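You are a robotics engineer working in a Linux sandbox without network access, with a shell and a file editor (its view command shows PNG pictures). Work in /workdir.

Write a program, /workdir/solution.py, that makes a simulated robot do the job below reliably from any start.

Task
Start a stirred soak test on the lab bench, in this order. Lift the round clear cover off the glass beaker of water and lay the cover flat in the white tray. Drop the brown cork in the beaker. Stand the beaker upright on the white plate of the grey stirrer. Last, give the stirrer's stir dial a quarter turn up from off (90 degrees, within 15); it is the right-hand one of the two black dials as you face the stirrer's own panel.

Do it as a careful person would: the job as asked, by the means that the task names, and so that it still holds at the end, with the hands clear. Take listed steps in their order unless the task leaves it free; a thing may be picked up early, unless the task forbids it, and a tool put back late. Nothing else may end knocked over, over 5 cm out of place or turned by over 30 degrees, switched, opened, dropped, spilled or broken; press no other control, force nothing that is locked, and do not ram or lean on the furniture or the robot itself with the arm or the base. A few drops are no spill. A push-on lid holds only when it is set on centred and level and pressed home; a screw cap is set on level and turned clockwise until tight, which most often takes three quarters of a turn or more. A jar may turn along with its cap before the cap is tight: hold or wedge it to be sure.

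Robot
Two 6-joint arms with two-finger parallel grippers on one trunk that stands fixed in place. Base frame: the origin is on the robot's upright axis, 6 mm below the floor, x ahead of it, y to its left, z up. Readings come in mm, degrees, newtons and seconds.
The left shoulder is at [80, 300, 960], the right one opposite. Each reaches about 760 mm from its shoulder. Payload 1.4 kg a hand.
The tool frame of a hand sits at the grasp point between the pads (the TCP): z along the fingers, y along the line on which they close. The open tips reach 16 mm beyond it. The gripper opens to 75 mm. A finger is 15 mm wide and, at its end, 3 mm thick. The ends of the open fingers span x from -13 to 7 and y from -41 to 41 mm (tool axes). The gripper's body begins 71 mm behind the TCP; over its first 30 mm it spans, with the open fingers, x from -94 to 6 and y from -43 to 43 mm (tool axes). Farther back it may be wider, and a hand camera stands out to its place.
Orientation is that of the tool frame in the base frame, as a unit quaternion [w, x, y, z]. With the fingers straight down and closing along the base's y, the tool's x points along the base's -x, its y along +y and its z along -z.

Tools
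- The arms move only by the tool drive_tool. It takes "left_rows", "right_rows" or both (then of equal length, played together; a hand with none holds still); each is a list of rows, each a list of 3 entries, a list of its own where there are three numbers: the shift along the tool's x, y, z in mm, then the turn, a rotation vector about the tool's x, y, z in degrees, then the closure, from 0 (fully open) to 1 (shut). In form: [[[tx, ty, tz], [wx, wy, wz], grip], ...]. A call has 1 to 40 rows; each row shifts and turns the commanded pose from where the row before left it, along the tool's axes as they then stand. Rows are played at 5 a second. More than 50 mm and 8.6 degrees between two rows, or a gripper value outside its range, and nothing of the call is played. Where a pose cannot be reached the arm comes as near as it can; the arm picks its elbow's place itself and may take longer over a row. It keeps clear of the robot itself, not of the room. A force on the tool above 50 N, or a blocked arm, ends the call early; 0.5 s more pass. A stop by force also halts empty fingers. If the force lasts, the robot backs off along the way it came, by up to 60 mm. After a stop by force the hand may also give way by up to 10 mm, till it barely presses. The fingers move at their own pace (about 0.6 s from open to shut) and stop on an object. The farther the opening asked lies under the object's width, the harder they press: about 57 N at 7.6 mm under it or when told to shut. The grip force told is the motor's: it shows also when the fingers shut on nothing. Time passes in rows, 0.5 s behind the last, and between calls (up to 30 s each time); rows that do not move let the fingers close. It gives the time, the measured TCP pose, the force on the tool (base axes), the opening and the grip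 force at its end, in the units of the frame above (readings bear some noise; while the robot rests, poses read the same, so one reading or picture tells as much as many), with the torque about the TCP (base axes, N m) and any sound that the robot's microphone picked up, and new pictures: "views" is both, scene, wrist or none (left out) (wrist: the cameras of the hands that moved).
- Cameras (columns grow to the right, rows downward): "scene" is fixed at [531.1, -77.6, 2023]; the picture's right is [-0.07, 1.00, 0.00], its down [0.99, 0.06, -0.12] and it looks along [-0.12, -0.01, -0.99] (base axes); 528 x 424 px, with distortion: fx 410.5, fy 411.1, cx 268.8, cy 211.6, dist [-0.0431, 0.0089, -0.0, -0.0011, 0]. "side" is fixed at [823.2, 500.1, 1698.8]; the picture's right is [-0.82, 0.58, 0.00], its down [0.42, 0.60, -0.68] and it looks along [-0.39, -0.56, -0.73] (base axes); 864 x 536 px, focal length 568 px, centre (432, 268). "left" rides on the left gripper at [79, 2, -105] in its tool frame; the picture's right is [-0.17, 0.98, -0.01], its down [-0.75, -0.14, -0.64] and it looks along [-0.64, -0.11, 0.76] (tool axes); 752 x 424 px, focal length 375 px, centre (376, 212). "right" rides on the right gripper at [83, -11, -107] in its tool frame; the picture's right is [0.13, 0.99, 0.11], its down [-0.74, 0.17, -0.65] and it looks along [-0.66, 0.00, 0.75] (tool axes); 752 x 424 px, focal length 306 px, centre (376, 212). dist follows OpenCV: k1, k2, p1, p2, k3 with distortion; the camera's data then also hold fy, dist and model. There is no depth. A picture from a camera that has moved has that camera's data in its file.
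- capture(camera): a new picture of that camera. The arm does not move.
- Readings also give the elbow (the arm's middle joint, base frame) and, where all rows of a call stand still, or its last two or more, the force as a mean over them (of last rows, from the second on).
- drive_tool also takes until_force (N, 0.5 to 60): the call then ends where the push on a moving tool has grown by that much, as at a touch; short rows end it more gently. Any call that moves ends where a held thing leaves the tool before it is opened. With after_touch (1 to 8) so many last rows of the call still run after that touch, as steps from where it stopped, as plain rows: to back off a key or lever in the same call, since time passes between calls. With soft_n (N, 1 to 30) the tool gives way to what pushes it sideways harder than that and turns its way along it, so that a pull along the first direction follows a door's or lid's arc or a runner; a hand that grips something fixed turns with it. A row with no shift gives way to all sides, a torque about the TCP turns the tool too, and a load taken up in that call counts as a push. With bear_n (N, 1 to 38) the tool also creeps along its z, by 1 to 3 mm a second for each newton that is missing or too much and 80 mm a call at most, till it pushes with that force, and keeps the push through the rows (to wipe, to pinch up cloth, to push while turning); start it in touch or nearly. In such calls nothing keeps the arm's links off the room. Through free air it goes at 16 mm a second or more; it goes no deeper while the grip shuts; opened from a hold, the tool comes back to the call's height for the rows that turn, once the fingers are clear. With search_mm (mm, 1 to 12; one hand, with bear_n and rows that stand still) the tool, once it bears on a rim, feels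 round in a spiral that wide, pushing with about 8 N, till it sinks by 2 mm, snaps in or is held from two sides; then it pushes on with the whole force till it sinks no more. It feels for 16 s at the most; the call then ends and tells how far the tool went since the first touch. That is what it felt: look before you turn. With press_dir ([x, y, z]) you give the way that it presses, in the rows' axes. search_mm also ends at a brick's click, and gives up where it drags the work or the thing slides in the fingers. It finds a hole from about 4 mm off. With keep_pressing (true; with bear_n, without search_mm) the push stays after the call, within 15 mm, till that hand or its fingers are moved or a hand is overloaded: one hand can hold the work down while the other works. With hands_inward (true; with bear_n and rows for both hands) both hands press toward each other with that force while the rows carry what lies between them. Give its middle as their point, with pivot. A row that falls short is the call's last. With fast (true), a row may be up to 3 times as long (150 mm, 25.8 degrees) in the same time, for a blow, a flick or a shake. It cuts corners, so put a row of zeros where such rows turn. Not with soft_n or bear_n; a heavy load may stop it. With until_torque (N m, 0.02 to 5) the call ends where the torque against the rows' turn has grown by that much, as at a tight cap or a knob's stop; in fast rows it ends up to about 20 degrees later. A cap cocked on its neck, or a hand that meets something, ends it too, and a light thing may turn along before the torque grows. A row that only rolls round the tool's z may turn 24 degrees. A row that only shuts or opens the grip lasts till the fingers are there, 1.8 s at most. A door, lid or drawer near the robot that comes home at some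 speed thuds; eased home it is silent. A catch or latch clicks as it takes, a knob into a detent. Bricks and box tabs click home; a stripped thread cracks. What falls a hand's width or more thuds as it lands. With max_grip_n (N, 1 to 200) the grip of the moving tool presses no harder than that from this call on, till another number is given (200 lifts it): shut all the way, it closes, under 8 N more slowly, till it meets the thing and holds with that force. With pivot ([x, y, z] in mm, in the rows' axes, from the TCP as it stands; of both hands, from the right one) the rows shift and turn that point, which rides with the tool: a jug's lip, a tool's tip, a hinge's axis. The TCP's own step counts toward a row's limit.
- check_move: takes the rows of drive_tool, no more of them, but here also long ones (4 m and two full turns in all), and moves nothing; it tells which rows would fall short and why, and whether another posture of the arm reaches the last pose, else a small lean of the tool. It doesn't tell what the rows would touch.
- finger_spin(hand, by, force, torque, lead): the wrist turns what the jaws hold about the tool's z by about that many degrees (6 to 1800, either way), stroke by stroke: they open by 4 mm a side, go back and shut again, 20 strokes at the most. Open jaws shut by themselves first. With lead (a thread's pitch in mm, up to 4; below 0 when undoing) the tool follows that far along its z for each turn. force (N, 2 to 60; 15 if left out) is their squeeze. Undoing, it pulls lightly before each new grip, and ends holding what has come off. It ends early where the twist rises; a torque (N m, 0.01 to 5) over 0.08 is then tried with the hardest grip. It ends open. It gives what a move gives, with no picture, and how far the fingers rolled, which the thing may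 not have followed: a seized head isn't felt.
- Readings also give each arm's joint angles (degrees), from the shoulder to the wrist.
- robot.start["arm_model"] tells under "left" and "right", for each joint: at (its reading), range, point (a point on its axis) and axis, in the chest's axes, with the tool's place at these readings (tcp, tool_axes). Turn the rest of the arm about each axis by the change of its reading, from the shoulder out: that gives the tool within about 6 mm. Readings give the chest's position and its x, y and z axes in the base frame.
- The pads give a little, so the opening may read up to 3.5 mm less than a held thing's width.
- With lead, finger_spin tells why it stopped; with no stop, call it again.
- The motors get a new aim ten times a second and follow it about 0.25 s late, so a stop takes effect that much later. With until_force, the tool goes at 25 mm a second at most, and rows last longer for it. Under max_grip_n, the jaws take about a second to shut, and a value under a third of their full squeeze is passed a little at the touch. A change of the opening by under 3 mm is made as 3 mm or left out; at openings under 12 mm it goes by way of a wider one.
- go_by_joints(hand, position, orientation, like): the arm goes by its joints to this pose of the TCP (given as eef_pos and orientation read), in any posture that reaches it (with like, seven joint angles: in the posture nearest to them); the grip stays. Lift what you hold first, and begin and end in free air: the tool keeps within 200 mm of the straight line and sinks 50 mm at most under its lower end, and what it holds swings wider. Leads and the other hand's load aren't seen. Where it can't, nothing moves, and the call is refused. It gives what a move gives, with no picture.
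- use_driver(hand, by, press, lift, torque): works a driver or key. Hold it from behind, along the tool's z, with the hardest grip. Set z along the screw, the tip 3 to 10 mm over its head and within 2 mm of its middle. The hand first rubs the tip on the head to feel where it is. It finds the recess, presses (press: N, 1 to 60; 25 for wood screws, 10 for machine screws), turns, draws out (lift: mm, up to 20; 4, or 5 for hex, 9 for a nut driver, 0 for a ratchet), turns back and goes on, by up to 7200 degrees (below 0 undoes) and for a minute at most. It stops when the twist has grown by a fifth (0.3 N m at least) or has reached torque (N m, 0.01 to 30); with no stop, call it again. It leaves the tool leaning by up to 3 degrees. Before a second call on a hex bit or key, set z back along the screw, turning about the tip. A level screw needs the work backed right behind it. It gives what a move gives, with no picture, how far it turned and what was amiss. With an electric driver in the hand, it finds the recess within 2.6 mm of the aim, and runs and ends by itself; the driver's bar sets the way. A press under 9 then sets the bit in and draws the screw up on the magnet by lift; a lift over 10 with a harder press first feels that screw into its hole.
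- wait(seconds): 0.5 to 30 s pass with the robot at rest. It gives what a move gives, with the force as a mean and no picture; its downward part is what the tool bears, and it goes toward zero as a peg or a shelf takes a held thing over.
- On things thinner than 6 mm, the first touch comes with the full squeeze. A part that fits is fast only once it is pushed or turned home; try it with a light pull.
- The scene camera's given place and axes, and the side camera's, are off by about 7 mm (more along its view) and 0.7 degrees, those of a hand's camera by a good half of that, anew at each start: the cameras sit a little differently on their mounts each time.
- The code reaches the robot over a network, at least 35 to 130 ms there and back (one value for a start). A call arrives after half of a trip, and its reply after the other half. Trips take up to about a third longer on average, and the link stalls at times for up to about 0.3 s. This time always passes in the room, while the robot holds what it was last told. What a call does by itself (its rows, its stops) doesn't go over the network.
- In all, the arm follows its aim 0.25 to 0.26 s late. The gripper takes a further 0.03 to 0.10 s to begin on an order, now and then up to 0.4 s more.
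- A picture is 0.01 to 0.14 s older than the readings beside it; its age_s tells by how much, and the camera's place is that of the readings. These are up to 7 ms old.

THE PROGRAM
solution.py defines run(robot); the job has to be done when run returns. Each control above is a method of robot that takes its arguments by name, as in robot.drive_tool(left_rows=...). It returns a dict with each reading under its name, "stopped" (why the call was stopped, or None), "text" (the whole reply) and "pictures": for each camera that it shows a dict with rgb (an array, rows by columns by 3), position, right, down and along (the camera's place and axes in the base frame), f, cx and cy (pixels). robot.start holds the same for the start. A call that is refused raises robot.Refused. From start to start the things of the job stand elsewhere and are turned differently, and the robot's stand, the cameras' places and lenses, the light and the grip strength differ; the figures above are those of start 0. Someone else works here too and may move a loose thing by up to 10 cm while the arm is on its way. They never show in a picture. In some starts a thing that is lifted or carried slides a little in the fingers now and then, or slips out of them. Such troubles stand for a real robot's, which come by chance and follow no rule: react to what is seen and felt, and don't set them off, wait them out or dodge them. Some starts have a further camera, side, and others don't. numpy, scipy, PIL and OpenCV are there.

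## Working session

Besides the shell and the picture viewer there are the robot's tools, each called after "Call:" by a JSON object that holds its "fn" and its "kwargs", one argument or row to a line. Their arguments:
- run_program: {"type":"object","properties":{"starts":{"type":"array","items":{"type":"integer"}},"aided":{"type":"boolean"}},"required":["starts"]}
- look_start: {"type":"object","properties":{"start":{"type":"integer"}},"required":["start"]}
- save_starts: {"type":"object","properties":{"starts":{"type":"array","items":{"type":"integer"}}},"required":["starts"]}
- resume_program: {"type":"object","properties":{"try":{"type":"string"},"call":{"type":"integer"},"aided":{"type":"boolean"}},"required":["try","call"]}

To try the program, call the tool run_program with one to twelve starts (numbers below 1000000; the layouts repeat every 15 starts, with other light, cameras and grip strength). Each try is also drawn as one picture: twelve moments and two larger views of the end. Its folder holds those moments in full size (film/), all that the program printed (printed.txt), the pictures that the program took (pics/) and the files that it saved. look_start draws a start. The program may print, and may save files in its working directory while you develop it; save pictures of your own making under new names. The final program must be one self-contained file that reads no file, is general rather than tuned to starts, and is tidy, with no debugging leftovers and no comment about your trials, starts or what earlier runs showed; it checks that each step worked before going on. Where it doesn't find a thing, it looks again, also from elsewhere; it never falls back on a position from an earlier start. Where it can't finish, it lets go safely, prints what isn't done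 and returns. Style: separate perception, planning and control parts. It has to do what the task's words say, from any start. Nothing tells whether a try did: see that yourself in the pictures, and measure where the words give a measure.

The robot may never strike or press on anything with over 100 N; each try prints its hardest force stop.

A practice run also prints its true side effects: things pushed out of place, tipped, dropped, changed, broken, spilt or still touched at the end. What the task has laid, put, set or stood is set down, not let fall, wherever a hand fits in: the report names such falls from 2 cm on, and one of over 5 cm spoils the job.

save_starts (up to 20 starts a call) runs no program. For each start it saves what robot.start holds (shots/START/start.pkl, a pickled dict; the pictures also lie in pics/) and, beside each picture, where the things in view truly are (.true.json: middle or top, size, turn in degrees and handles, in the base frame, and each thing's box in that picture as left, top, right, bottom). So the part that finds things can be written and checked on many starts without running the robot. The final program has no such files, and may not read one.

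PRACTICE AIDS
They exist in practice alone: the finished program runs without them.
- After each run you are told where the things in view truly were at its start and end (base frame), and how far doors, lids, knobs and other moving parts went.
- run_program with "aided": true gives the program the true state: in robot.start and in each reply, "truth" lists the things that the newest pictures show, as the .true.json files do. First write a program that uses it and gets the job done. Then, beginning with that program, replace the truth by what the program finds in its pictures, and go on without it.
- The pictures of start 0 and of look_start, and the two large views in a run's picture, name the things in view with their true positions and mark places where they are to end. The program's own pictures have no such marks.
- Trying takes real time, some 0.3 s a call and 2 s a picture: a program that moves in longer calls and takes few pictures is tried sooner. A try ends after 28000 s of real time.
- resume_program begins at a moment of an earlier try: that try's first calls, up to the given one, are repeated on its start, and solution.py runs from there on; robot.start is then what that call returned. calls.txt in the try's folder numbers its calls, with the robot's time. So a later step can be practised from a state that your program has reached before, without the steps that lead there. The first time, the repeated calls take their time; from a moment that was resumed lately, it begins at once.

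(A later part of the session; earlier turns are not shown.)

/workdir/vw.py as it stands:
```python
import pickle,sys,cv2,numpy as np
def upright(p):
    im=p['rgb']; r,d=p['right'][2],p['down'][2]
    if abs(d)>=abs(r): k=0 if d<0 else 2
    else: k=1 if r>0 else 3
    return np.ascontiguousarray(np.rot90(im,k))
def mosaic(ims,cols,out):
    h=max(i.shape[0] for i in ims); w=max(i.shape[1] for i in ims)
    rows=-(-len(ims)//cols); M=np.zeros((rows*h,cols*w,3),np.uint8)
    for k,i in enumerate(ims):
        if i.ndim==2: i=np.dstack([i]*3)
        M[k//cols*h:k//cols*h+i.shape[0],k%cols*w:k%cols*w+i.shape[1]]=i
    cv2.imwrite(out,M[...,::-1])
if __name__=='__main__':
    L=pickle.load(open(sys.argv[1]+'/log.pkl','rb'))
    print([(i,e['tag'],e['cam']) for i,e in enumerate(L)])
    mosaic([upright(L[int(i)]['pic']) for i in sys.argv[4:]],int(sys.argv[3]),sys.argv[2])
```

Call:
{"fn": "run_program", "kwargs": {
  "starts": [192,193,194,195,196,197,198]
}}

```text
start 192: the program ran to its end; ended at 207 s after 110 calls; force stops 0; side effects: none; picture: runs/056_start192/film.png
truly, at the start (base frame, mm): sample pot lid middle [668.0, 83.0, 919.0], turned -160.0 degrees; white weighing tray top [709.0, -160.0, 831.0], turned 0.0 degrees; agglomerate cork middle [557.0, 439.0, 838.0], turned -174.0 degrees; lab beaker middle [669.0, 84.0, 872.0], turned -160.0 degrees; plate top [678.0, 273.0, 922.0], turned -73.0 degrees; stirrer plate stir dial middle [548.0, 190.0, 874.0], turned to 0.0 degrees (shut 0.0, open 180.0); stirrer plate heat dial middle [524.0, 271.0, 874.0], turned to 270.0 degrees (shut 270.0, open 0.0); stirrer plate middle [664.0, 269.0, 874.0], turned -73.0 degrees; water jug middle [700.0, -338.0, 893.0], turned -49.0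 degrees; lab bottle middle [539.0, 587.0, 889.0], turned -143.0 degrees; cap middle [539.0, 587.0, 944.0], turned -143.0 degrees; weighing tray middle [709.0, -160.0, 841.0], turned 0.0 degrees; wet bench left drawer middle [615.0, 535.0, 720.0], slid to 0.0 (shut 0.0, open 313.0); soak jar middle [652.0, -566.0, 878.0], turned -109.0 degrees; wet bench right drawer middle [676.0, -57.0, 720.0], slid to -0.0 (shut 0.0, open 313.0)
truly, at the end (base frame, mm): sample pot lid middle [713.0, -160.0, 833.0], turned -179.0 degrees; white weighing tray top [709.0, -160.0, 831.0], turned 0.0 degrees; agglomerate cork middle [676.0, 277.0, 947.0], turned 143.0 degrees; lab beaker middle [681.0, 272.0, 966.0], turned -173.0 degrees; plate top [678.0, 273.0, 922.0], turned -73.0 degrees; stirrer plate stir dial middle [548.0, 190.0, 874.0], turned to 89.9 degrees (shut 0.0, open 180.0); stirrer plate heat dial middle [524.0, 271.0, 874.0], turned to 270.0 degrees (shut 270.0, open 0.0); cap middle [539.0, 587.0, 944.0], turned -143.0 degrees
truly, parts that move: stirrer plate stir dial turns from 0 (shut) to 180 (open) degrees: 0 at the start, 0 to 89.9 on the way, 89.9 at the end; stirrer plate heat dial turns from 270 (shut) to 0 (open) degrees: 270 at the start, 270 to 270 on the way, 270 at the end; wet bench left drawer slides from 0 (shut) to 313 (open) mm: 0 at the start, 0 to 0 on the way, 0 at the end; wet bench right drawer slides from 0 (shut) to 313 (open) mm: -0 at the start, -0 to -0 on the way, -0 at the end; lab balance tare button slides from 0 (shut) to 2 (open) mm: -0 at the start, -0 to -0 on the way, -0 at the end; lab balance side door slides from 0 (shut) to 102 (open) mm: 0 at the start, 0 to 0 on the way, 0 at the end
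All steps are done.

start 193: the program ran to its end; ended at 219 s after 111 calls; force stops 0; side effects: none; picture: runs/056_start193/film.png
truly, at the start (base frame, mm): sample pot lid middle [648.0, -3.0, 953.0], turned -171.0 degrees; white weighing tray top [613.0, -185.0, 862.0], turned -102.0 degrees; agglomerate cork middle [552.0, 353.0, 869.0], turned -176.0 degrees; lab beaker middle [650.0, -3.0, 904.0], turned -171.0 degrees; plate top [675.0, 190.0, 955.0], turned -82.0 degrees; stirrer plate stir dial middle [530.0, 127.0, 906.0], turned to 0.0 degrees (shut 0.0, open 180.0); stirrer plate heat dial middle [518.0, 214.0, 906.0], turned to 270.0 degrees (shut 270.0, open 0.0); weighing tray middle [613.0, -185.0, 873.0], turned -102.0 degrees; water jug middle [631.0, -388.0, 937.0], turned -72.0 degrees; lab bottle middle [542.0, 516.0, 929.0], turned -89.0 degrees; cap middle [542.0, 516.0, 993.0], turned -89.0 degrees; stirrer plate middle [661.0, 188.0, 907.0], turned -82.0 degrees; wet bench left drawer middle [615.0, 451.0, 747.0], slid to 0.0 (shut 0.0, open 323.0); wet bench right drawer middle [659.0, -162.0, 747.0], slid to -0.0 (shut 0.0, open 323.0); sponge middle [542.0, 699.0, 874.0]
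truly, at the end (base frame, mm): sample pot lid middle [621.0, -186.0, 864.0], turned 172.0 degrees; white weighing tray top [613.0, -185.0, 862.0], turned -102.0 degrees; agglomerate cork middle [678.0, 189.0, 981.0], turned 134.0 degrees; lab beaker middle [681.0, 190.0, 1002.0], turned -173.0 degrees; plate top [675.0, 190.0, 955.0], turned -83.0 degrees; stirrer plate stir dial middle [530.0, 127.0, 906.0], turned to 90.2 degrees (shut 0.0, open 180.0); stirrer plate heat dial middle [518.0, 214.0, 906.0], turned to 270.0 degrees (shut 270.0, open 0.0); cap middle [542.0, 516.0, 993.0], turned -89.0 degrees; lab bottle middle [542.0, 516.0, 929.0], turned -89.0 degrees; water jug middle [631.0, -388.0, 937.0], turned -72.0 degrees
truly, parts that move: stirrer plate stir dial turns from 0 (shut) to 180 (open) degrees: 0 at the start, 0 to 90.8 on the way, 90.2 at the end; stirrer plate heat dial turns from 270 (shut) to 0 (open) degrees: 270 at the start, 270 to 270 on the way, 270 at the end; wet bench left drawer slides from 0 (shut) to 323 (open) mm: 0 at the start, 0 to 0 on the way, 0 at the end; wet bench right drawer slides from 0 (shut) to 323 (open) mm: -0 at the start, -0 to -0 on the way, -0 at the end; lab balance tare button slides from 0 (shut) to 2 (open) mm: -0 at the start, -0 to -0 on the way, -0 at the end; lab balance side door slides from 0 (shut) to 105 (open) mm: 0 at the start, 0 to 0 on the way, 0 at the end
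All steps are done.

start 194: the program ran to its end; ended at 200 s after 98 calls; force stops 0; side effects: none; picture: runs/056_start194/film.png
truly, at the start (base frame, mm): sample pot lid middle [512.0, -480.0, 938.0], turned 115.0 degrees; white weighing tray top [359.0, -622.0, 848.0], turned -51.0 degrees; agglomerate cork middle [745.0, -195.0, 856.0], turned 128.0 degrees; lab beaker middle [512.0, -482.0, 890.0], turned 115.0 degrees; plate top [667.0, -386.0, 941.0], turned -155.0 degrees; stirrer plate stir dial middle [565.0, -267.0, 892.0], turned to 0.0 degrees (shut 0.0, open 180.0); water jug middle [171.0, -733.0, 920.0], turned -93.0 degrees; weighing tray middle [359.0, -622.0, 859.0], turned -51.0 degrees; wet bench right drawer middle [384.0, -566.0, 736.0], slid to 0.0 (shut 0.0, open 318.0); lab balance tare button middle [385.0, -809.0, 903.0], slid to -0.0 (shut 0.0, open 2.0); soak jar middle [-79.0, -821.0, 898.0], turned -156.0 degrees; soak jar middle [-18.0, -914.0, 898.0], turned -180.0 degrees; soak jar middle [61.0, -984.0, 898.0], turned -168.0 degrees
truly, at the end (base frame, mm): sample pot lid middle [365.0, -627.0, 851.0], turned 111.0 degrees; white weighing tray top [359.0, -622.0, 848.0], turned -51.0 degrees; agglomerate cork middle [675.0, -391.0, 966.0], turned 147.0 degrees; lab beaker middle [672.0, -387.0, 986.0], turned 128.0 degrees; plate top [667.0, -386.0, 941.0], turned -155.0 degrees; stirrer plate stir dial middle [565.0, -267.0, 892.0], turned to 89.8 degrees (shut 0.0, open 180.0)
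truly, parts that move: stirrer plate stir dial turns from 0 (shut) to 180 (open) degrees: 0 at the start, 0 to 89.8 on the way, 89.8 at the end; wet bench right drawer slides from 0 (shut) to 318 (open) mm: 0 at the start, 0 to 0 on the way, 0 at the end; lab balance tare button slides from 0 (shut) to 2 (open) mm: -0 at the start, -0 to -0 on the way, -0 at the end; stirrer plate heat dial turns from 270 (shut) to 0 (open) degrees: 270 at the start, 270 to 270 on the way, 270 at the end; lab balance side door slides from 0 (shut) to 104 (open) mm: 0 at the start, 0 to 0 on the way, 0 at the end; wet bench left drawer slides from 0 (shut) to 318 (open) mm: 0 at the start, 0 to 0 on the way, 0 at the end
All steps are done.

start 195: the program ran to its end; ended at 208 s after 111 calls; force stops 0; side effects: none; picture: runs/056_start195/film.png
truly, at the start (base frame, mm): sample pot lid middle [644.0, -151.0, 1038.0], turned -174.0 degrees; white weighing tray top [582.0, -381.0, 939.0], turned 99.0 degrees; agglomerate cork middle [606.0, 256.0, 947.0], turned 173.0 degrees; lab beaker middle [646.0, -151.0, 985.0], turned -174.0 degrees; plate top [698.0, 51.0, 1040.0], turned -98.0 degrees; stirrer plate stir dial middle [527.0, 28.0, 987.0], turned to 0.0 degrees (shut 0.0, open 180.0); stirrer plate heat dial middle [541.0, 122.0, 987.0], turned to 270.0 degrees (shut 270.0, open 0.0); lab bottle middle [618.0, 432.0, 1003.0], turned -48.0 degrees; weighing tray middle [582.0, -381.0, 951.0], turned 99.0 degrees; wet bench left drawer middle [693.0, 346.0, 816.0], slid to 0.0 (shut 0.0, open 350.0); wet bench right drawer middle [613.0, -313.0, 816.0], slid to -0.0 (shut 0.0, open 350.0); cap middle [618.0, 432.0, 1064.0], turned -48.0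 degrees; water jug middle [490.0, -572.0, 1012.0], turned -57.0 degrees; stirrer plate middle [682.0, 53.0, 988.0], turned -98.0 degrees; sponge middle [675.0, 632.0, 952.0]
truly, at the end (base frame, mm): sample pot lid middle [587.0, -380.0, 942.0], turned 161.0 degrees; white weighing tray top [582.0, -381.0, 939.0], turned 99.0 degrees; agglomerate cork middle [678.0, 28.0, 1075.0], turned -100.0 degrees; lab beaker middle [676.0, 37.0, 1091.0], turned -159.0 degrees; plate top [698.0, 51.0, 1040.0], turned -98.0 degrees; stirrer plate stir dial middle [527.0, 28.0, 987.0], turned to 90.0 degrees (shut 0.0, open 180.0); water jug middle [490.0, -572.0, 1012.0], turned -57.0 degrees; stirrer plate heat dial middle [541.0, 122.0, 987.0], turned to 270.0 degrees (shut 270.0, open 0.0); cap middle [618.0, 432.0, 1064.0], turned -48.0 degrees; weighing tray middle [582.0, -381.0, 951.0], turned 99.0 degrees; lab bottle middle [618.0, 432.0, 1003.0], turned -48.0 degrees
truly, parts that move: stirrer plate stir dial turns from 0 (shut) to 180 (open) degrees: 0 at the start, 0 to 90.1 on the way, 90 at the end; stirrer plate heat dial turns from 270 (shut) to 0 (open) degrees: 270 at the start, 270 to 270 on the way, 270 at the end; wet bench left drawer slides from 0 (shut) to 350 (open) mm: 0 at the start, 0 to 0 on the way, 0 at the end; wet bench right drawer slides from 0 (shut) to 350 (open) mm: -0 at the start, -0 to -0 on the way, -0 at the end; lab balance tare button slides from 0 (shut) to 2 (open) mm: -0 at the start, -0 to -0 on the way, -0 at the end; lab balance side door slides from 0 (shut) to 114 (open) mm: 0 at the start, 0 to 0 on the way, 0 at the end
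All steps are done.

start 196: the program ran to its end; ended at 230 s after 105 calls; force stops 0; side effects: none; picture: runs/056_start196/film.png
truly, at the start (base frame, mm): sample pot lid middle [658.0, -138.0, 933.0], turned -169.0 degrees; white weighing tray top [531.0, -255.0, 843.0], turned 80.0 degrees; agglomerate cork middle [584.0, 228.0, 851.0], turned -180.0 degrees; lab beaker middle [660.0, -138.0, 885.0], turned -169.0 degrees; plate top [695.0, 48.0, 935.0], turned -102.0 degrees; stirrer plate stir dial middle [539.0, 36.0, 887.0], turned to 0.0 degrees (shut 0.0, open 180.0); weighing tray middle [531.0, -255.0, 853.0], turned 80.0 degrees; lab bottle middle [567.0, 391.0, 907.0], turned -90.0 degrees; cap middle [567.0, 391.0, 967.0], turned -90.0 degrees; stirrer plate heat dial middle [557.0, 120.0, 887.0], turned to 270.0 degrees (shut 270.0, open 0.0); water jug middle [613.0, -507.0, 906.0], turned -35.0 degrees; wet bench right drawer middle [653.0, -283.0, 731.0], slid to 0.0 (shut 0.0, open 317.0); wet bench left drawer middle [652.0, 319.0, 731.0], slid to 0.0 (shut 0.0, open 317.0); sponge middle [598.0, 564.0, 855.0]; stirrer plate middle [680.0, 51.0, 887.0], turned -102.0 degrees; measuring cylinder middle [775.0, 507.0, 959.0], turned 171.0 degrees
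truly, at the end (base frame, mm): sample pot lid middle [536.0, -257.0, 845.0], turned 163.0 degrees; white weighing tray top [531.0, -255.0, 843.0], turned 80.0 degrees; agglomerate cork middle [678.0, 40.0, 960.0], turned -153.0 degrees; lab beaker middle [679.0, 43.0, 980.0], turned -126.0 degrees; plate top [695.0, 48.0, 935.0], turned -102.0 degrees; stirrer plate stir dial middle [539.0, 36.0, 887.0], turned to 89.9 degrees (shut 0.0, open 180.0); cap middle [567.0, 391.0, 967.0], turned -90.0 degrees; weighing tray middle [531.0, -255.0, 853.0], turned 80.0 degrees; lab bottle middle [567.0, 391.0, 907.0], turned -90.0 degrees; stirrer plate heat dial middle [557.0, 120.0, 887.0], turned to 270.0 degrees (shut 270.0, open 0.0)
truly, parts that move: stirrer plate stir dial turns from 0 (shut) to 180 (open) degrees: 0 at the start, 0 to 90 on the way, 89.9 at the end; stirrer plate heat dial turns from 270 (shut) to 0 (open) degrees: 270 at the start, 270 to 270 on the way, 270 at the end; wet bench right drawer slides from 0 (shut) to 317 (open) mm: 0 at the start, 0 to 0 on the way, 0 at the end; wet bench left drawer slides from 0 (shut) to 317 (open) mm: 0 at the start, 0 to 0 on the way, 0 at the end; lab balance tare button slides from 0 (shut) to 2 (open) mm: -0 at the start, -0 to -0 on the way, -0 at the end; lab balance side door slides from 0 (shut) to 103 (open) mm: 0 at the start, 0 to 0 on the way, 0 at the end
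All steps are done.

start 197: the program ran to its end; ended at 215 s after 117 calls; force stops 0; side effects: none; picture: runs/056_start197/film.png
truly, at the start (base frame, mm): sample pot lid middle [651.0, 130.0, 923.0], turned -167.0 degrees; white weighing tray top [611.0, -62.0, 836.0], turned 180.0 degrees; agglomerate cork middle [546.0, 491.0, 843.0], turned -174.0 degrees; lab beaker middle [653.0, 130.0, 876.0], turned -167.0 degrees; plate top [674.0, 312.0, 925.0], turned -84.0 degrees; stirrer plate stir dial middle [532.0, 256.0, 878.0], turned to 0.0 degrees (shut 0.0, open 180.0); stirrer plate heat dial middle [524.0, 339.0, 878.0], turned to 270.0 degrees (shut 270.0, open 0.0); stirrer plate middle [659.0, 310.0, 879.0], turned -84.0 degrees; water jug middle [681.0, -223.0, 904.0], turned -79.0 degrees; soak jar middle [624.0, -517.0, 888.0], turned -107.0 degrees; weighing tray middle [611.0, -62.0, 847.0], turned 180.0 degrees; lab bottle middle [531.0, 630.0, 891.0], turned -110.0 degrees; cap middle [531.0, 630.0, 944.0], turned -110.0 degrees; wet bench left drawer middle [604.0, 585.0, 726.0], slid to 0.0 (shut 0.0, open 310.0); soak jar middle [734.0, -516.0, 888.0], turned -132.0 degrees; wet bench right drawer middle [662.0, -1.0, 726.0], slid to -0.0 (shut 0.0, open 310.0)
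truly, at the end (base frame, mm): sample pot lid middle [616.0, -59.0, 838.0], turned 179.0 degrees; white weighing tray top [611.0, -62.0, 836.0], turned 180.0 degrees; agglomerate cork middle [679.0, 310.0, 950.0], turned 140.0 degrees; lab beaker middle [679.0, 314.0, 970.0], turned -168.0 degrees; plate top [674.0, 312.0, 925.0], turned -84.0 degrees; stirrer plate stir dial middle [532.0, 256.0, 878.0], turned to 90.0 degrees (shut 0.0, open 180.0); stirrer plate heat dial middle [524.0, 339.0, 878.0], turned to 270.0 degrees (shut 270.0, open 0.0)
truly, parts that move: stirrer plate stir dial turns from 0 (shut) to 180 (open) degrees: 0 at the start, 0 to 90.1 on the way, 90 at the end; stirrer plate heat dial turns from 270 (shut) to 0 (open) degrees: 270 at the start, 270 to 270 on the way, 270 at the end; wet bench left drawer slides from 0 (shut) to 310 (open) mm: 0 at the start, 0 to 0 on the way, 0 at the end; wet bench right drawer slides from 0 (shut) to 310 (open) mm: -0 at the start, -0 to -0 on the way, -0 at the end; lab balance tare button slides from 0 (shut) to 2 (open) mm: -0 at the start, -0 to -0 on the way, -0 at the end; lab balance side door slides from 0 (shut) to 101 (open) mm: 0 at the start, 0 to 0 on the way, 0 at the end
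All steps are done.

start 198: the program ran to its end; ended at 203 s after 105 calls; force stops 0; side effects: none; picture: runs/056_start198/film.png
truly, at the start (base frame, mm): sample pot lid middle [489.0, -512.0, 1059.0], turned 146.0 degrees; white weighing tray top [258.0, -638.0, 958.0], turned -119.0 degrees; agglomerate cork middle [680.0, -145.0, 967.0], turned 140.0 degrees; lab beaker middle [491.0, -513.0, 1005.0], turned 146.0 degrees; plate top [637.0, -387.0, 1062.0], turned -137.0 degrees; stirrer plate stir dial middle [486.0, -297.0, 1008.0], turned to 0.0 degrees (shut 0.0, open 180.0); weighing tray middle [258.0, -638.0, 970.0], turned -119.0 degrees; wet bench right drawer middle [373.0, -638.0, 833.0], slid to -0.0 (shut 0.0, open 357.0); water jug middle [120.0, -807.0, 1031.0], turned 177.0 degrees; stirrer plate heat dial middle [556.0, -231.0, 1008.0], turned to 270.0 degrees (shut 270.0, open 0.0); stirrer plate middle [625.0, -374.0, 1008.0], turned -137.0 degrees
truly, at the end (base frame, mm): sample pot lid middle [261.0, -648.0, 961.0], turned 114.0 degrees; white weighing tray top [258.0, -638.0, 958.0], turned -119.0 degrees; agglomerate cork middle [628.0, -391.0, 1091.0], turned 163.0 degrees; lab beaker middle [632.0, -387.0, 1113.0], turned 162.0 degrees; plate top [637.0, -387.0, 1062.0], turned -137.0 degrees; stirrer plate stir dial middle [486.0, -297.0, 1008.0], turned to 89.7 degrees (shut 0.0, open 180.0); stirrer plate heat dial middle [556.0, -231.0, 1008.0], turned to 270.0 degrees (shut 270.0, open 0.0); weighing tray middle [258.0, -638.0, 970.0], turned -119.0 degrees; stirrer plate middle [625.0, -374.0, 1008.0], turned -137.0 degrees
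truly, parts that move: stirrer plate stir dial turns from 0 (shut) to 180 (open) degrees: 0 at the start, 0 to 89.7 on the way, 89.7 at the end; wet bench right drawer slides from 0 (shut) to 357 (open) mm: -0 at the start, -0 to -0 on the way, -0 at the end; stirrer plate heat dial turns from 270 (shut) to 0 (open) degrees: 270 at the start, 270 to 270 on the way, 270 at the end; lab balance tare button slides from 0 (shut) to 2 (open) mm: -0 at the start, -0 to -0 on the way, -0 at the end; wet bench left drawer slides from 0 (shut) to 357 (open) mm: 0 at the start, 0 to 0 on the way, 0 at the end
All steps are done.
```

Call:
{"fn": "run_program", "kwargs": {
  "starts": [199,200,201,202,203,204,205,206]
}}

```text
start 199: the program ran to its end; ended at 215 s after 110 calls; force stops 0; side effects: none; picture: runs/057_start199/film.png
truly, at the start (base frame, mm): sample pot lid middle [618.0, 82.0, 898.0], turned -167.0 degrees; white weighing tray top [582.0, -172.0, 812.0], turned -9.0 degrees; agglomerate cork middle [548.0, 425.0, 819.0], turned -179.0 degrees; lab beaker middle [620.0, 82.0, 852.0], turned -167.0 degrees; plate top [659.0, 266.0, 901.0], turned -79.0 degrees; stirrer plate stir dial middle [525.0, 199.0, 854.0], turned to 0.0 degrees (shut 0.0, open 180.0); stirrer plate heat dial middle [509.0, 281.0, 854.0], turned to 270.0 degrees (shut 270.0, open 0.0); water jug middle [601.0, -368.0, 874.0], turned -56.0 degrees; weighing tray middle [582.0, -172.0, 822.0], turned -9.0 degrees; stirrer plate middle [645.0, 264.0, 854.0], turned -79.0 degrees; lab bottle middle [532.0, 558.0, 875.0], turned -141.0 degrees; cap middle [532.0, 558.0, 935.0], turned -141.0 degrees; soak jar middle [560.0, -562.0, 855.0], turned -61.0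 degrees; wet bench left drawer middle [613.0, 514.0, 703.0], slid to 0.0 (shut 0.0, open 307.0); wet bench right drawer middle [625.0, -69.0, 703.0], slid to -0.0 (shut 0.0, open 307.0); soak jar middle [659.0, -577.0, 855.0], turned -72.0 degrees
truly, at the end (base frame, mm): sample pot lid middle [586.0, -171.0, 814.0], turned 171.0 degrees; white weighing tray top [582.0, -172.0, 812.0], turned -9.0 degrees; agglomerate cork middle [667.0, 264.0, 925.0], turned 150.0 degrees; lab beaker middle [663.0, 266.0, 945.0], turned -179.0 degrees; plate top [659.0, 266.0, 901.0], turned -79.0 degrees; stirrer plate stir dial middle [525.0, 199.0, 854.0], turned to 90.3 degrees (shut 0.0, open 180.0); stirrer plate heat dial middle [509.0, 281.0, 854.0], turned to 270.0 degrees (shut 270.0, open 0.0); cap middle [532.0, 558.0, 935.0], turned -141.0 degrees; water jug middle [601.0, -368.0, 874.0], turned -56.0 degrees
truly, parts that move: stirrer plate stir dial turns from 0 (shut) to 180 (open) degrees: 0 at the start, 0 to 90.7 on the way, 90.3 at the end; stirrer plate heat dial turns from 270 (shut) to 0 (open) degrees: 270 at the start, 270 to 270 on the way, 270 at the end; wet bench left drawer slides from 0 (shut) to 307 (open) mm: 0 at the start, 0 to 0 on the way, 0 at the end; wet bench right drawer slides from 0 (shut) to 307 (open) mm: -0 at the start, -0 to -0 on the way, -0 at the end; lab balance tare button slides from 0 (shut) to 2 (open) mm: -0 at the start, -0 to -0 on the way, -0 at the end; lab balance side door slides from 0 (shut) to 100 (open) mm: 0 at the start, 0 to 0 on the way, 0 at the end
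All steps are done.

start 200: the program ran to its end; ended at 201 s after 101 calls; force stops 0; side effects: none; picture: runs/057_start200/film.png
truly, at the start (base frame, mm): sample pot lid middle [506.0, -473.0, 941.0], turned 152.0 degrees; white weighing tray top [354.0, -518.0, 851.0], turned -43.0 degrees; agglomerate cork middle [704.0, -159.0, 859.0], turned 136.0 degrees; lab beaker middle [508.0, -474.0, 893.0], turned 152.0 degrees; plate top [659.0, -365.0, 944.0], turned -153.0 degrees; stirrer plate stir dial middle [553.0, -250.0, 895.0], turned to 0.0 degrees (shut 0.0, open 180.0); water jug middle [215.0, -689.0, 915.0], turned -128.0 degrees; weighing tray middle [354.0, -518.0, 861.0], turned -43.0 degrees; wet bench right drawer middle [395.0, -574.0, 739.0], slid to 0.0 (shut 0.0, open 318.0); lab balance tare button middle [428.0, -814.0, 906.0], slid to -0.0 (shut 0.0, open 2.0); soak jar middle [-27.0, -885.0, 899.0], turned -179.0 degrees
truly, at the end (base frame, mm): sample pot lid middle [354.0, -517.0, 854.0], turned 147.0 degrees; white weighing tray top [355.0, -518.0, 851.0], turned -43.0 degrees; agglomerate cork middle [667.0, -371.0, 969.0], turned -173.0 degrees; lab beaker middle [666.0, -366.0, 989.0], turned -172.0 degrees; plate top [659.0, -365.0, 944.0], turned -153.0 degrees; stirrer plate stir dial middle [553.0, -250.0, 895.0], turned to 89.8 degrees (shut 0.0, open 180.0); weighing tray middle [355.0, -518.0, 861.0], turned -43.0 degrees; water jug middle [215.0, -689.0, 915.0], turned -128.0 degrees
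truly, parts that move: stirrer plate stir dial turns from 0 (shut) to 180 (open) degrees: 0 at the start, 0 to 89.8 on the way, 89.8 at the end; wet bench right drawer slides from 0 (shut) to 318 (open) mm: 0 at the start, 0 to 0 on the way, 0 at the end; lab balance tare button slides from 0 (shut) to 2 (open) mm: -0 at the start, -0 to -0 on the way, -0 at the end; stirrer plate heat dial turns from 270 (shut) to 0 (open) degrees: 270 at the start, 270 to 270 on the way, 270 at the end; wet bench left drawer slides from 0 (shut) to 318 (open) mm: 0 at the start, 0 to 0 on the way, 0 at the end
All steps are done.

start 201: the program ran to its end; ended at 220 s after 107 calls; force stops 0; side effects: none; picture: runs/057_start201/film.png
truly, at the start (base frame, mm): sample pot lid middle [664.0, -49.0, 1009.0], turned 167.0 degrees; white weighing tray top [653.0, -326.0, 912.0], turned -15.0 degrees; agglomerate cork middle [620.0, 354.0, 920.0], turned 175.0 degrees; lab beaker middle [666.0, -49.0, 958.0], turned 167.0 degrees; plate top [716.0, 146.0, 1012.0], turned -110.0 degrees; stirrer plate stir dial middle [547.0, 159.0, 960.0], turned to 0.0 degrees (shut 0.0, open 180.0); stirrer plate heat dial middle [580.0, 247.0, 960.0], turned to 270.0 degrees (shut 270.0, open 0.0); weighing tray middle [653.0, -326.0, 923.0], turned -15.0 degrees; water jug middle [560.0, -499.0, 981.0], turned -84.0 degrees; wet bench right drawer middle [646.0, -206.0, 791.0], slid to 0.0 (shut 0.0, open 344.0); lab bottle middle [619.0, 518.0, 975.0], turned -98.0 degrees; cap middle [619.0, 518.0, 1035.0], turned -98.0 degrees; stirrer plate middle [701.0, 152.0, 960.0], turned -110.0 degrees; wet bench left drawer middle [703.0, 446.0, 791.0], slid to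 0.0 (shut 0.0, open 344.0)
truly, at the end (base frame, mm): sample pot lid middle [658.0, -327.0, 915.0], turned 131.0 degrees; white weighing tray top [653.0, -326.0, 912.0], turned -15.0 degrees; agglomerate cork middle [699.0, 153.0, 1040.0], turned 161.0 degrees; lab beaker middle [699.0, 151.0, 1061.0], turned 174.0 degrees; plate top [716.0, 146.0, 1012.0], turned -110.0 degrees; stirrer plate stir dial middle [547.0, 159.0, 960.0], turned to 89.9 degrees (shut 0.0, open 180.0); stirrer plate heat dial middle [580.0, 247.0, 960.0], turned to 270.0 degrees (shut 270.0, open 0.0); water jug middle [560.0, -499.0, 981.0], turned -84.0 degrees; cap middle [619.0, 518.0, 1035.0], turned -98.0 degrees
truly, parts that move: stirrer plate stir dial turns from 0 (shut) to 180 (open) degrees: 0 at the start, 0 to 89.9 on the way, 89.9 at the end; stirrer plate heat dial turns from 270 (shut) to 0 (open) degrees: 270 at the start, 270 to 270 on the way, 270 at the end; wet bench right drawer slides from 0 (shut) to 344 (open) mm: 0 at the start, 0 to 0 on the way, 0 at the end; wet bench left drawer slides from 0 (shut) to 344 (open) mm: 0 at the start, 0 to 0 on the way, 0 at the end; lab balance tare button slides from 0 (shut) to 2 (open) mm: -0 at the start, -0 to -0 on the way, -0 at the end; lab balance side door slides from 0 (shut) to 112 (open) mm: 0 at the start, 0 to 0 on the way, 0 at the end
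All steps are done.

start 202: the program ran to its end; ended at 207 s after 110 calls; force stops 0; side effects: none; picture: runs/057_start202/film.png
truly, at the start (base frame, mm): sample pot lid middle [621.0, -50.0, 1018.0], turned -177.0 degrees; white weighing tray top [613.0, -276.0, 919.0], turned 155.0 degrees; agglomerate cork middle [518.0, 356.0, 928.0], turned -176.0 degrees; lab beaker middle [623.0, -50.0, 965.0], turned -177.0 degrees; plate top [656.0, 160.0, 1020.0], turned -82.0 degrees; stirrer plate stir dial middle [500.0, 92.0, 967.0], turned to 0.0 degrees (shut 0.0, open 180.0); stirrer plate heat dial middle [487.0, 185.0, 967.0], turned to 270.0 degrees (shut 270.0, open 0.0); lab bottle middle [493.0, 523.0, 991.0], turned -125.0 degrees; weighing tray middle [613.0, -276.0, 930.0], turned 155.0 degrees; wet bench left drawer middle [587.0, 460.0, 797.0], slid to 0.0 (shut 0.0, open 348.0); cap middle [493.0, 523.0, 1059.0], turned -125.0 degrees; wet bench right drawer middle [629.0, -199.0, 797.0], slid to 0.0 (shut 0.0, open 348.0); stirrer plate middle [640.0, 158.0, 968.0], turned -82.0 degrees; water jug middle [641.0, -474.0, 988.0], turned -118.0 degrees
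truly, at the end (base frame, mm): sample pot lid middle [616.0, -277.0, 922.0], turned 162.0 degrees; white weighing tray top [613.0, -276.0, 919.0], turned 155.0 degrees; agglomerate cork middle [658.0, 162.0, 1048.0], turned -19.0 degrees; lab beaker middle [661.0, 160.0, 1070.0], turned -173.0 degrees; plate top [656.0, 160.0, 1020.0], turned -82.0 degrees; stirrer plate stir dial middle [500.0, 92.0, 967.0], turned to 90.0 degrees (shut 0.0, open 180.0); stirrer plate heat dial middle [487.0, 185.0, 967.0], turned to 270.0 degrees (shut 270.0, open 0.0); cap middle [493.0, 523.0, 1059.0], turned -125.0 degrees; lab bottle middle [493.0, 523.0, 991.0], turned -125.0 degrees; weighing tray middle [613.0, -276.0, 930.0], turned 155.0 degrees; stirrer plate middle [640.0, 158.0, 968.0], turned -82.0 degrees
truly, parts that move: stirrer plate stir dial turns from 0 (shut) to 180 (open) degrees: 0 at the start, 0 to 90.1 on the way, 90 at the end; stirrer plate heat dial turns from 270 (shut) to 0 (open) degrees: 270 at the start, 270 to 270 on the way, 270 at the end; wet bench left drawer slides from 0 (shut) to 348 (open) mm: 0 at the start, 0 to 0 on the way, 0 at the end; wet bench right drawer slides from 0 (shut) to 348 (open) mm: 0 at the start, 0 to 0 on the way, 0 at the end; lab balance tare button slides from 0 (shut) to 2 (open) mm: -0 at the start, -0 to -0 on the way, -0 at the end; lab balance side door slides from 0 (shut) to 113 (open) mm: 0 at the start, 0 to 0 on the way, 0 at the end
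All steps are done.

start 203: the program ran to its end; ended at 206 s after 98 calls; force stops 0; side effects: none; picture: runs/057_start203/film.png
truly, at the start (base frame, mm): sample pot lid middle [488.0, -419.0, 926.0], turned 140.0 degrees; white weighing tray top [352.0, -585.0, 838.0], turned -64.0 degrees; agglomerate cork middle [703.0, -132.0, 845.0], turned 134.0 degrees; lab beaker middle [489.0, -420.0, 879.0], turned 140.0 degrees; plate top [660.0, -339.0, 928.0], turned -133.0 degrees; stirrer plate stir dial middle [523.0, -269.0, 881.0], turned to 0.0 degrees (shut 0.0, open 180.0); water jug middle [137.0, -663.0, 901.0], turned -105.0 degrees; weighing tray middle [352.0, -585.0, 849.0], turned -64.0 degrees; wet bench right drawer middle [389.0, -531.0, 728.0], slid to -0.0 (shut 0.0, open 312.0); lab balance tare button middle [415.0, -768.0, 892.0], slid to -0.0 (shut 0.0, open 2.0); soak jar middle [-42.0, -824.0, 883.0], turned 178.0 degrees; soak jar middle [33.0, -915.0, 883.0], turned -106.0 degrees; balance pan middle [525.0, -798.0, 922.0], turned -145.0 degrees
truly, at the end (base frame, mm): sample pot lid middle [358.0, -590.0, 841.0], turned 141.0 degrees; white weighing tray top [352.0, -585.0, 838.0], turned -64.0 degrees; agglomerate cork middle [667.0, -342.0, 953.0], turned 163.0 degrees; lab beaker middle [664.0, -339.0, 973.0], turned 152.0 degrees; plate top [660.0, -339.0, 928.0], turned -133.0 degrees; stirrer plate stir dial middle [523.0, -269.0, 881.0], turned to 90.3 degrees (shut 0.0, open 180.0); stirrer plate heat dial middle [581.0, -208.0, 881.0], turned to 270.0 degrees (shut 270.0, open 0.0); weighing tray middle [352.0, -585.0, 849.0], turned -64.0 degrees
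truly, parts that move: stirrer plate stir dial turns from 0 (shut) to 180 (open) degrees: 0 at the start, 0 to 90.6 on the way, 90.3 at the end; wet bench right drawer slides from 0 (shut) to 312 (open) mm: -0 at the start, -0 to -0 on the way, -0 at the end; lab balance tare button slides from 0 (shut) to 2 (open) mm: -0 at the start, -0 to -0 on the way, -0 at the end; stirrer plate heat dial turns from 270 (shut) to 0 (open) degrees: 270 at the start, 270 to 270 on the way, 270 at the end; lab balance side door slides from 0 (shut) to 102 (open) mm: 0 at the start, 0 to 0 on the way, 0 at the end; wet bench left drawer slides from 0 (shut) to 312 (open) mm: 0 at the start, 0 to 0 on the way, 0 at the end
All steps are done.

start 204: the program ran to its end; ended at 215 s after 115 calls; force stops 0; side effects: none; picture: runs/057_start204/film.png
truly, at the start (base frame, mm): sample pot lid middle [644.0, -41.0, 1039.0], turned -163.0 degrees; white weighing tray top [666.0, -257.0, 939.0], turned 67.0 degrees; agglomerate cork middle [576.0, 361.0, 948.0], turned -179.0 degrees; lab beaker middle [646.0, -40.0, 986.0], turned -163.0 degrees; plate top [722.0, 162.0, 1041.0], turned -89.0 degrees; stirrer plate stir dial middle [556.0, 112.0, 988.0], turned to 0.0 degrees (shut 0.0, open 180.0); stirrer plate heat dial middle [555.0, 207.0, 988.0], turned to 270.0 degrees (shut 270.0, open 0.0); lab bottle middle [559.0, 525.0, 1002.0], turned -102.0 degrees; weighing tray middle [666.0, -257.0, 951.0], turned 67.0 degrees; wet bench right drawer middle [664.0, -205.0, 815.0], slid to -0.0 (shut 0.0, open 352.0); cap middle [559.0, 525.0, 1062.0], turned -102.0 degrees; wet bench left drawer middle [650.0, 464.0, 815.0], slid to 0.0 (shut 0.0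, open 352.0); water jug middle [659.0, -518.0, 1017.0], turned -46.0 degrees; stirrer plate middle [705.0, 162.0, 988.0], turned -89.0 degrees
truly, at the end (base frame, mm): sample pot lid middle [669.0, -257.0, 942.0], turned 176.0 degrees; white weighing tray top [666.0, -257.0, 939.0], turned 67.0 degrees; agglomerate cork middle [697.0, 167.0, 1070.0], turned -13.0 degrees; lab beaker middle [700.0, 164.0, 1092.0], turned -162.0 degrees; plate top [722.0, 162.0, 1041.0], turned -89.0 degrees; stirrer plate stir dial middle [556.0, 112.0, 988.0], turned to 90.1 degrees (shut 0.0, open 180.0); stirrer plate heat dial middle [555.0, 207.0, 988.0], turned to 270.0 degrees (shut 270.0, open 0.0); cap middle [559.0, 525.0, 1062.0], turned -102.0 degrees; lab bottle middle [559.0, 525.0, 1002.0], turned -102.0 degrees
truly, parts that move: stirrer plate stir dial turns from 0 (shut) to 180 (open) degrees: 0 at the start, 0 to 90.2 on the way, 90.1 at the end; stirrer plate heat dial turns from 270 (shut) to 0 (open) degrees: 270 at the start, 270 to 270 on the way, 270 at the end; wet bench right drawer slides from 0 (shut) to 352 (open) mm: -0 at the start, -0 to -0 on the way, -0 at the end; wet bench left drawer slides from 0 (shut) to 352 (open) mm: 0 at the start, 0 to 0 on the way, 0 at the end; lab balance tare button slides from 0 (shut) to 2 (open) mm: -0 at the start, -0 to -0 on the way, -0 at the end; lab balance side door slides from 0 (shut) to 115 (open) mm: 0 at the start, 0 to 0 on the way, 0 at the end
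All steps are done.

start 205: the program ran to its end; ended at 229 s after 112 calls; force stops 0; side effects: none; picture: runs/057_start205/film.png
truly, at the start (base frame, mm): sample pot lid middle [636.0, 12.0, 948.0], turned 164.0 degrees; white weighing tray top [610.0, -145.0, 858.0], turned 1.0 degrees; agglomerate cork middle [582.0, 372.0, 865.0], turned 176.0 degrees; lab beaker middle [638.0, 11.0, 899.0], turned 164.0 degrees; plate top [689.0, 195.0, 950.0], turned -84.0 degrees; stirrer plate stir dial middle [543.0, 135.0, 901.0], turned to 0.0 degrees (shut 0.0, open 180.0); stirrer plate heat dial middle [534.0, 222.0, 901.0], turned to 270.0 degrees (shut 270.0, open 0.0); water jug middle [540.0, -456.0, 923.0], turned -49.0 degrees; weighing tray middle [610.0, -145.0, 869.0], turned 1.0 degrees; stirrer plate middle [674.0, 193.0, 902.0], turned -84.0 degrees; lab bottle middle [587.0, 531.0, 917.0], turned -69.0 degrees; wet bench right drawer middle [620.0, -148.0, 744.0], slid to 0.0 (shut 0.0, open 320.0); cap middle [587.0, 531.0, 973.0], turned -69.0 degrees; wet bench left drawer middle [657.0, 460.0, 744.0], slid to 0.0 (shut 0.0, open 320.0); lab balance tare button middle [803.0, -309.0, 913.0], slid to -0.0 (shut 0.0, open 2.0)
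truly, at the end (base frame, mm): sample pot lid middle [618.0, -145.0, 860.0], turned 152.0 degrees; white weighing tray top [610.0, -145.0, 858.0], turned 1.0 degrees; agglomerate cork middle [698.0, 189.0, 976.0], turned 143.0 degrees; lab beaker middle [695.0, 191.0, 996.0], turned 151.0 degrees; plate top [689.0, 195.0, 950.0], turned -84.0 degrees; stirrer plate stir dial middle [543.0, 135.0, 901.0], turned to 90.2 degrees (shut 0.0, open 180.0); water jug middle [540.0, -456.0, 923.0], turned -49.0 degrees; stirrer plate heat dial middle [534.0, 222.0, 901.0], turned to 270.0 degrees (shut 270.0, open 0.0); cap middle [587.0, 531.0, 973.0], turned -69.0 degrees
truly, parts that move: stirrer plate stir dial turns from 0 (shut) to 180 (open) degrees: 0 at the start, 0 to 90.5 on the way, 90.2 at the end; stirrer plate heat dial turns from 270 (shut) to 0 (open) degrees: 270 at the start, 270 to 270 on the way, 270 at the end; wet bench right drawer slides from 0 (shut) to 320 (open) mm: 0 at the start, 0 to 0 on the way, 0 at the end; wet bench left drawer slides from 0 (shut) to 320 (open) mm: 0 at the start, 0 to 0 on the way, 0 at the end; lab balance tare button slides from 0 (shut) to 2 (open) mm: -0 at the start, -0 to -0 on the way, -0 at the end; lab balance side door slides from 0 (shut) to 104 (open) mm: 0 at the start, 0 to 0 on the way, 0 at the end
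All steps are done.

start 206: the program ran to its end; ended at 555 s after 235 calls; force stops 0; side effects: none; picture: runs/057_start206/film.png
truly, at the start (base frame, mm): sample pot lid middle [680.0, -127.0, 948.0], turned -169.0 degrees; white weighing tray top [714.0, -281.0, 858.0], turned 82.0 degrees; agglomerate cork middle [618.0, 242.0, 865.0], turned 180.0 degrees; lab beaker middle [681.0, -126.0, 900.0], turned -169.0 degrees; plate top [744.0, 56.0, 950.0], turned -77.0 degrees; stirrer plate stir dial middle [607.0, -22.0, 902.0], turned to 0.0 degrees (shut 0.0, open 180.0); lab bottle middle [603.0, 405.0, 917.0], turned -114.0 degrees; cap middle [603.0, 405.0, 973.0], turned -114.0 degrees; stirrer plate heat dial middle [587.0, 63.0, 902.0], turned to 270.0 degrees (shut 270.0, open 0.0); weighing tray middle [714.0, -281.0, 868.0], turned 82.0 degrees; wet bench right drawer middle [686.0, -273.0, 745.0], slid to -0.0 (shut 0.0, open 319.0); wet bench left drawer middle [687.0, 333.0, 745.0], slid to 0.0 (shut 0.0, open 319.0); water jug middle [600.0, -575.0, 929.0], turned -37.0 degrees; sponge middle [642.0, 589.0, 870.0]; stirrer plate middle [729.0, 52.0, 902.0], turned -77.0 degrees
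truly, at the end (base frame, mm): sample pot lid middle [717.0, -281.0, 860.0], turned 168.0 degrees; white weighing tray top [715.0, -281.0, 858.0], turned 82.0 degrees; lab beaker middle [736.0, 60.0, 996.0], turned 175.0 degrees; plate top [744.0, 56.0, 950.0], turned -77.0 degrees; stirrer plate stir dial middle [607.0, -22.0, 902.0], turned to 90.0 degrees (shut 0.0, open 180.0); cap middle [603.0, 405.0, 973.0], turned -114.0 degrees; lab bottle middle [603.0, 405.0, 917.0], turned -114.0 degrees
truly, parts that move: stirrer plate stir dial turns from 0 (shut) to 180 (open) degrees: 0 at the start, 0 to 90.1 on the way, 90 at the end; stirrer plate heat dial turns from 270 (shut) to 0 (open) degrees: 270 at the start, 270 to 270 on the way, 270 at the end; wet bench right drawer slides from 0 (shut) to 319 (open) mm: -0 at the start, -0 to -0 on the way, -0 at the end; wet bench left drawer slides from 0 (shut) to 319 (open) mm: 0 at the start, 0 to 0 on the way, 0 at the end; lab balance tare button slides from 0 (shut) to 2 (open) mm: -0 at the start, -0 to -0 on the way, -0 at the end; lab balance side door slides from 0 (shut) to 104 (open) mm: 0 at the start, 0 to 0 on the way, 0 at the end
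Setback: the left arm stopped short (stopped in row 10 (left hand): the held thing left the tool; the commanded pose is now the measured one)
Setback: the beaker slid down in the fingers
Setback: the left arm stopped short (stopped in row 6 (left hand): the held thing left the tool; the commanded pose is now the measured one)
All steps are done.
The beaker fell from the fingers on the way, so water may have been spilt.
```

```bash
cd /workdir && cp solution.py v6_solution.py && rm -rf src_v6 && cp -r src src_v6
```

```text
(no output)
```

View /workdir/runs/057_start206/film.png

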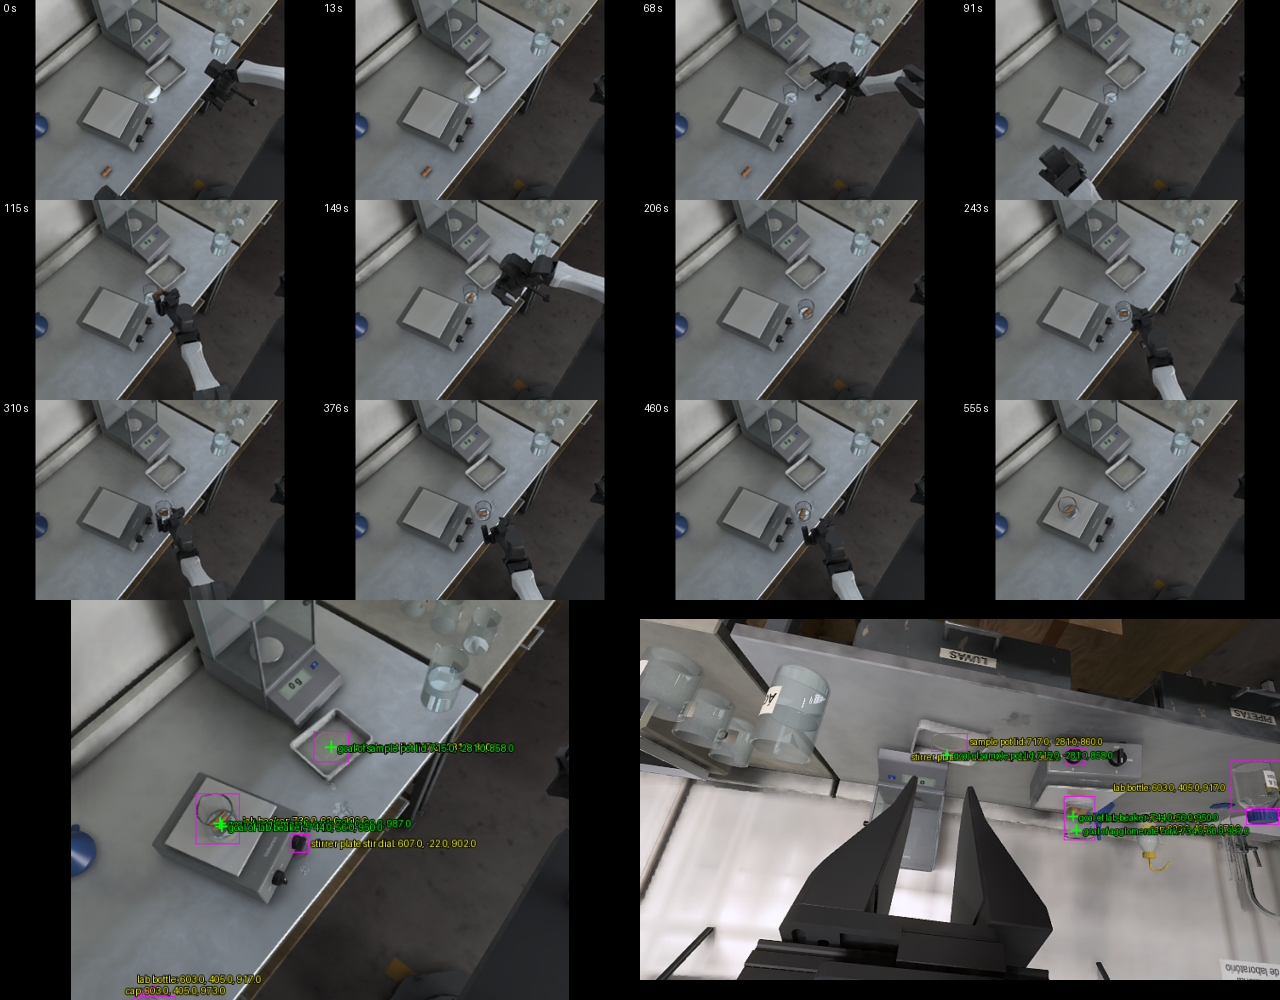

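```bash
cd /workdir && ls runs/057_start206 runs/057_start206/film; ls runs/057_start206/pics | grep png | tail -20; grep -n -i -E "left the tool|thud|sound|heard" runs/057_start206/calls.txt | cut -c1-400; cat pm.py; cat fm.py
```

```text
runs/057_start206:
calls.txt
film
film.png
pics
printed.txt
solution.py

runs/057_start206/film:
00_0s.png
01_13s.png
02_68s.png
03_91s.png
04_115s.png
05_149s.png
06_206s.png
07_243s.png
08_310s.png
09_376s.png
10_460s.png
11_555s.png
195_side.png
202_left.png
207_left.png
216_scene.png
217_side.png
218_left.png
219_right.png
223_left.png
224_scene.png
225_side.png
227_left.png
234_left.png
239_left.png
242_left.png
244_left.png
250_left.png
256_right.png
258_right.png
259_right.png
268_right.png
import sys,cv2,glob
from vw import mosaic
k=float(sys.argv[1]); ims=[]
for a in sys.argv[2:]:
    if not a.isdigit(): d=glob.glob(f'runs/{a}')[0]; continue
    f=glob.glob(f'{d}/pics/{int(a):03d}_*.png')[0]; im=cv2.imread(f)
    if 'left' in f or 'right' in f: im=im[::-1,::-1]
    im=cv2.resize(im[...,::-1].copy(),None,fx=k,fy=k,interpolation=cv2.INTER_AREA if k<1 else cv2.INTER_CUBIC); cv2.putText(im,d.split('start')[-1]+':'+a,(4,16),0,.5,(255,255,0),2); ims.append(im)
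mosaic(ims,max(1,min(len(ims),int(1600//max(i.shape[1] for i in ims)))),'v/a.png')
import sys,cv2,glob
from vw import mosaic
k=float(sys.argv[1]); ims=[]
for a in sys.argv[2:]:
    if not a.isdigit(): d=glob.glob(f'runs/{a}')[0]; continue
    im=cv2.imread(f'{d}/f{int(a):02d}.jpg')
    if im is None: continue
    im=cv2.resize(im[...,::-1],None,fx=k,fy=k,interpolation=cv2.INTER_AREA if k<1 else cv2.INTER_CUBIC); cv2.putText(im,d.split('start')[-1]+':'+a,(4,16),0,.5,(255,255,0),2); ims.append(im)
mosaic(ims,max(1,min(len(ims),int(1600//max(i.shape[1] for i in ims)))),'v/a.png')
```

```bash
cd /workdir && python3 - <<'P'
import cv2,numpy as np
d='runs/057_start206/film/'
ims=[cv2.imread(d+n) for n in ('06_206s.png','08_310s.png','10_460s.png','11_555s.png')]
print(ims[0].shape)
h,w=ims[0].shape[:2]
cr=[cv2.resize(i[int(.3*h):int(.8*h),int(.15*w):int(.7*w)],None,fx=2.6,fy=2.6,interpolation=cv2.INTER_CUBIC) for i in ims]
cv2.imwrite('v/a.png',np.vstack([np.hstack(cr[:2]),np.hstack(cr[2:])]))
P
sed -n 95,235p runs/057_start206/calls.txt | cut -c1-170 | grep -v capture | head -90
```

```text
(400, 640, 3)
95 205.7 s drive_tool
96 206.6 s go_by_joints
97 208.2 s drive_tool
98 213.8 s drive_tool
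100 217.2 s drive_tool
104 224.0 s drive_tool
105 225.3 s drive_tool
106 226.5 s drive_tool
107 227.6 s drive_tool
109 229.9 s drive_tool
110 232.0 s drive_tool
111 233.4 s drive_tool
112 234.7 s drive_tool
114 239.6 s drive_tool
115 241.0 s drive_tool
116 243.3 s drive_tool
117 249.2 s drive_tool
118 250.0 s go_by_joints
119 251.9 s drive_tool
120 253.3 s drive_tool
125 284.5 s drive_tool
126 290.1 s drive_tool
128 293.4 s drive_tool
132 300.6 s drive_tool
133 302.1 s drive_tool
134 303.3 s drive_tool
135 304.4 s drive_tool
137 306.7 s drive_tool
138 308.8 s drive_tool
139 310.4 s drive_tool
140 311.7 s drive_tool
141 313.5 s drive_tool
143 316.5 s drive_tool
144 317.8 s drive_tool
145 319.8 s drive_tool
146 323.5 s drive_tool
148 326.7 s drive_tool
149 333.1 s drive_tool
150 334.0 s go_by_joints
151 335.4 s drive_tool
152 336.9 s drive_tool
157 369.4 s drive_tool
158 374.9 s drive_tool
162 382.8 s drive_tool
166 389.9 s drive_tool
167 390.9 s drive_tool
168 391.9 s drive_tool
169 393.2 s drive_tool
170 394.4 s drive_tool
171 395.5 s drive_tool
173 397.8 s drive_tool
174 399.8 s drive_tool
175 401.5 s drive_tool
176 402.9 s drive_tool
178 406.9 s drive_tool
179 408.4 s drive_tool
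180 410.7 s drive_tool
181 416.8 s drive_tool
182 417.6 s go_by_joints
183 419.5 s drive_tool
184 420.9 s drive_tool
189 453.6 s drive_tool
190 459.1 s drive_tool
194 467.2 s drive_tool
196 469.4 s drive_tool
197 470.5 s drive_tool
198 471.5 s drive_tool
199 472.7 s drive_tool
200 474.0 s drive_tool
201 475.1 s drive_tool
203 477.4 s drive_tool
204 479.4 s drive_tool
205 481.1 s drive_tool
206 482.3 s drive_tool
208 487.9 s drive_tool
210 498.8 s drive_tool
212 502.9 s drive_tool
213 505.3 s drive_tool
214 506.4 s drive_tool
215 508.0 s drive_tool
216 511.9 s drive_tool
218 519.0 s drive_tool
219 519.8 s go_by_joints
220 521.7 s drive_tool
221 527.6 s drive_tool
223 529.8 s drive_tool
226 532.8 s drive_tool
227 534.1 s drive_tool
228 535.3 s drive_tool
229 537.0 s drive_tool
```

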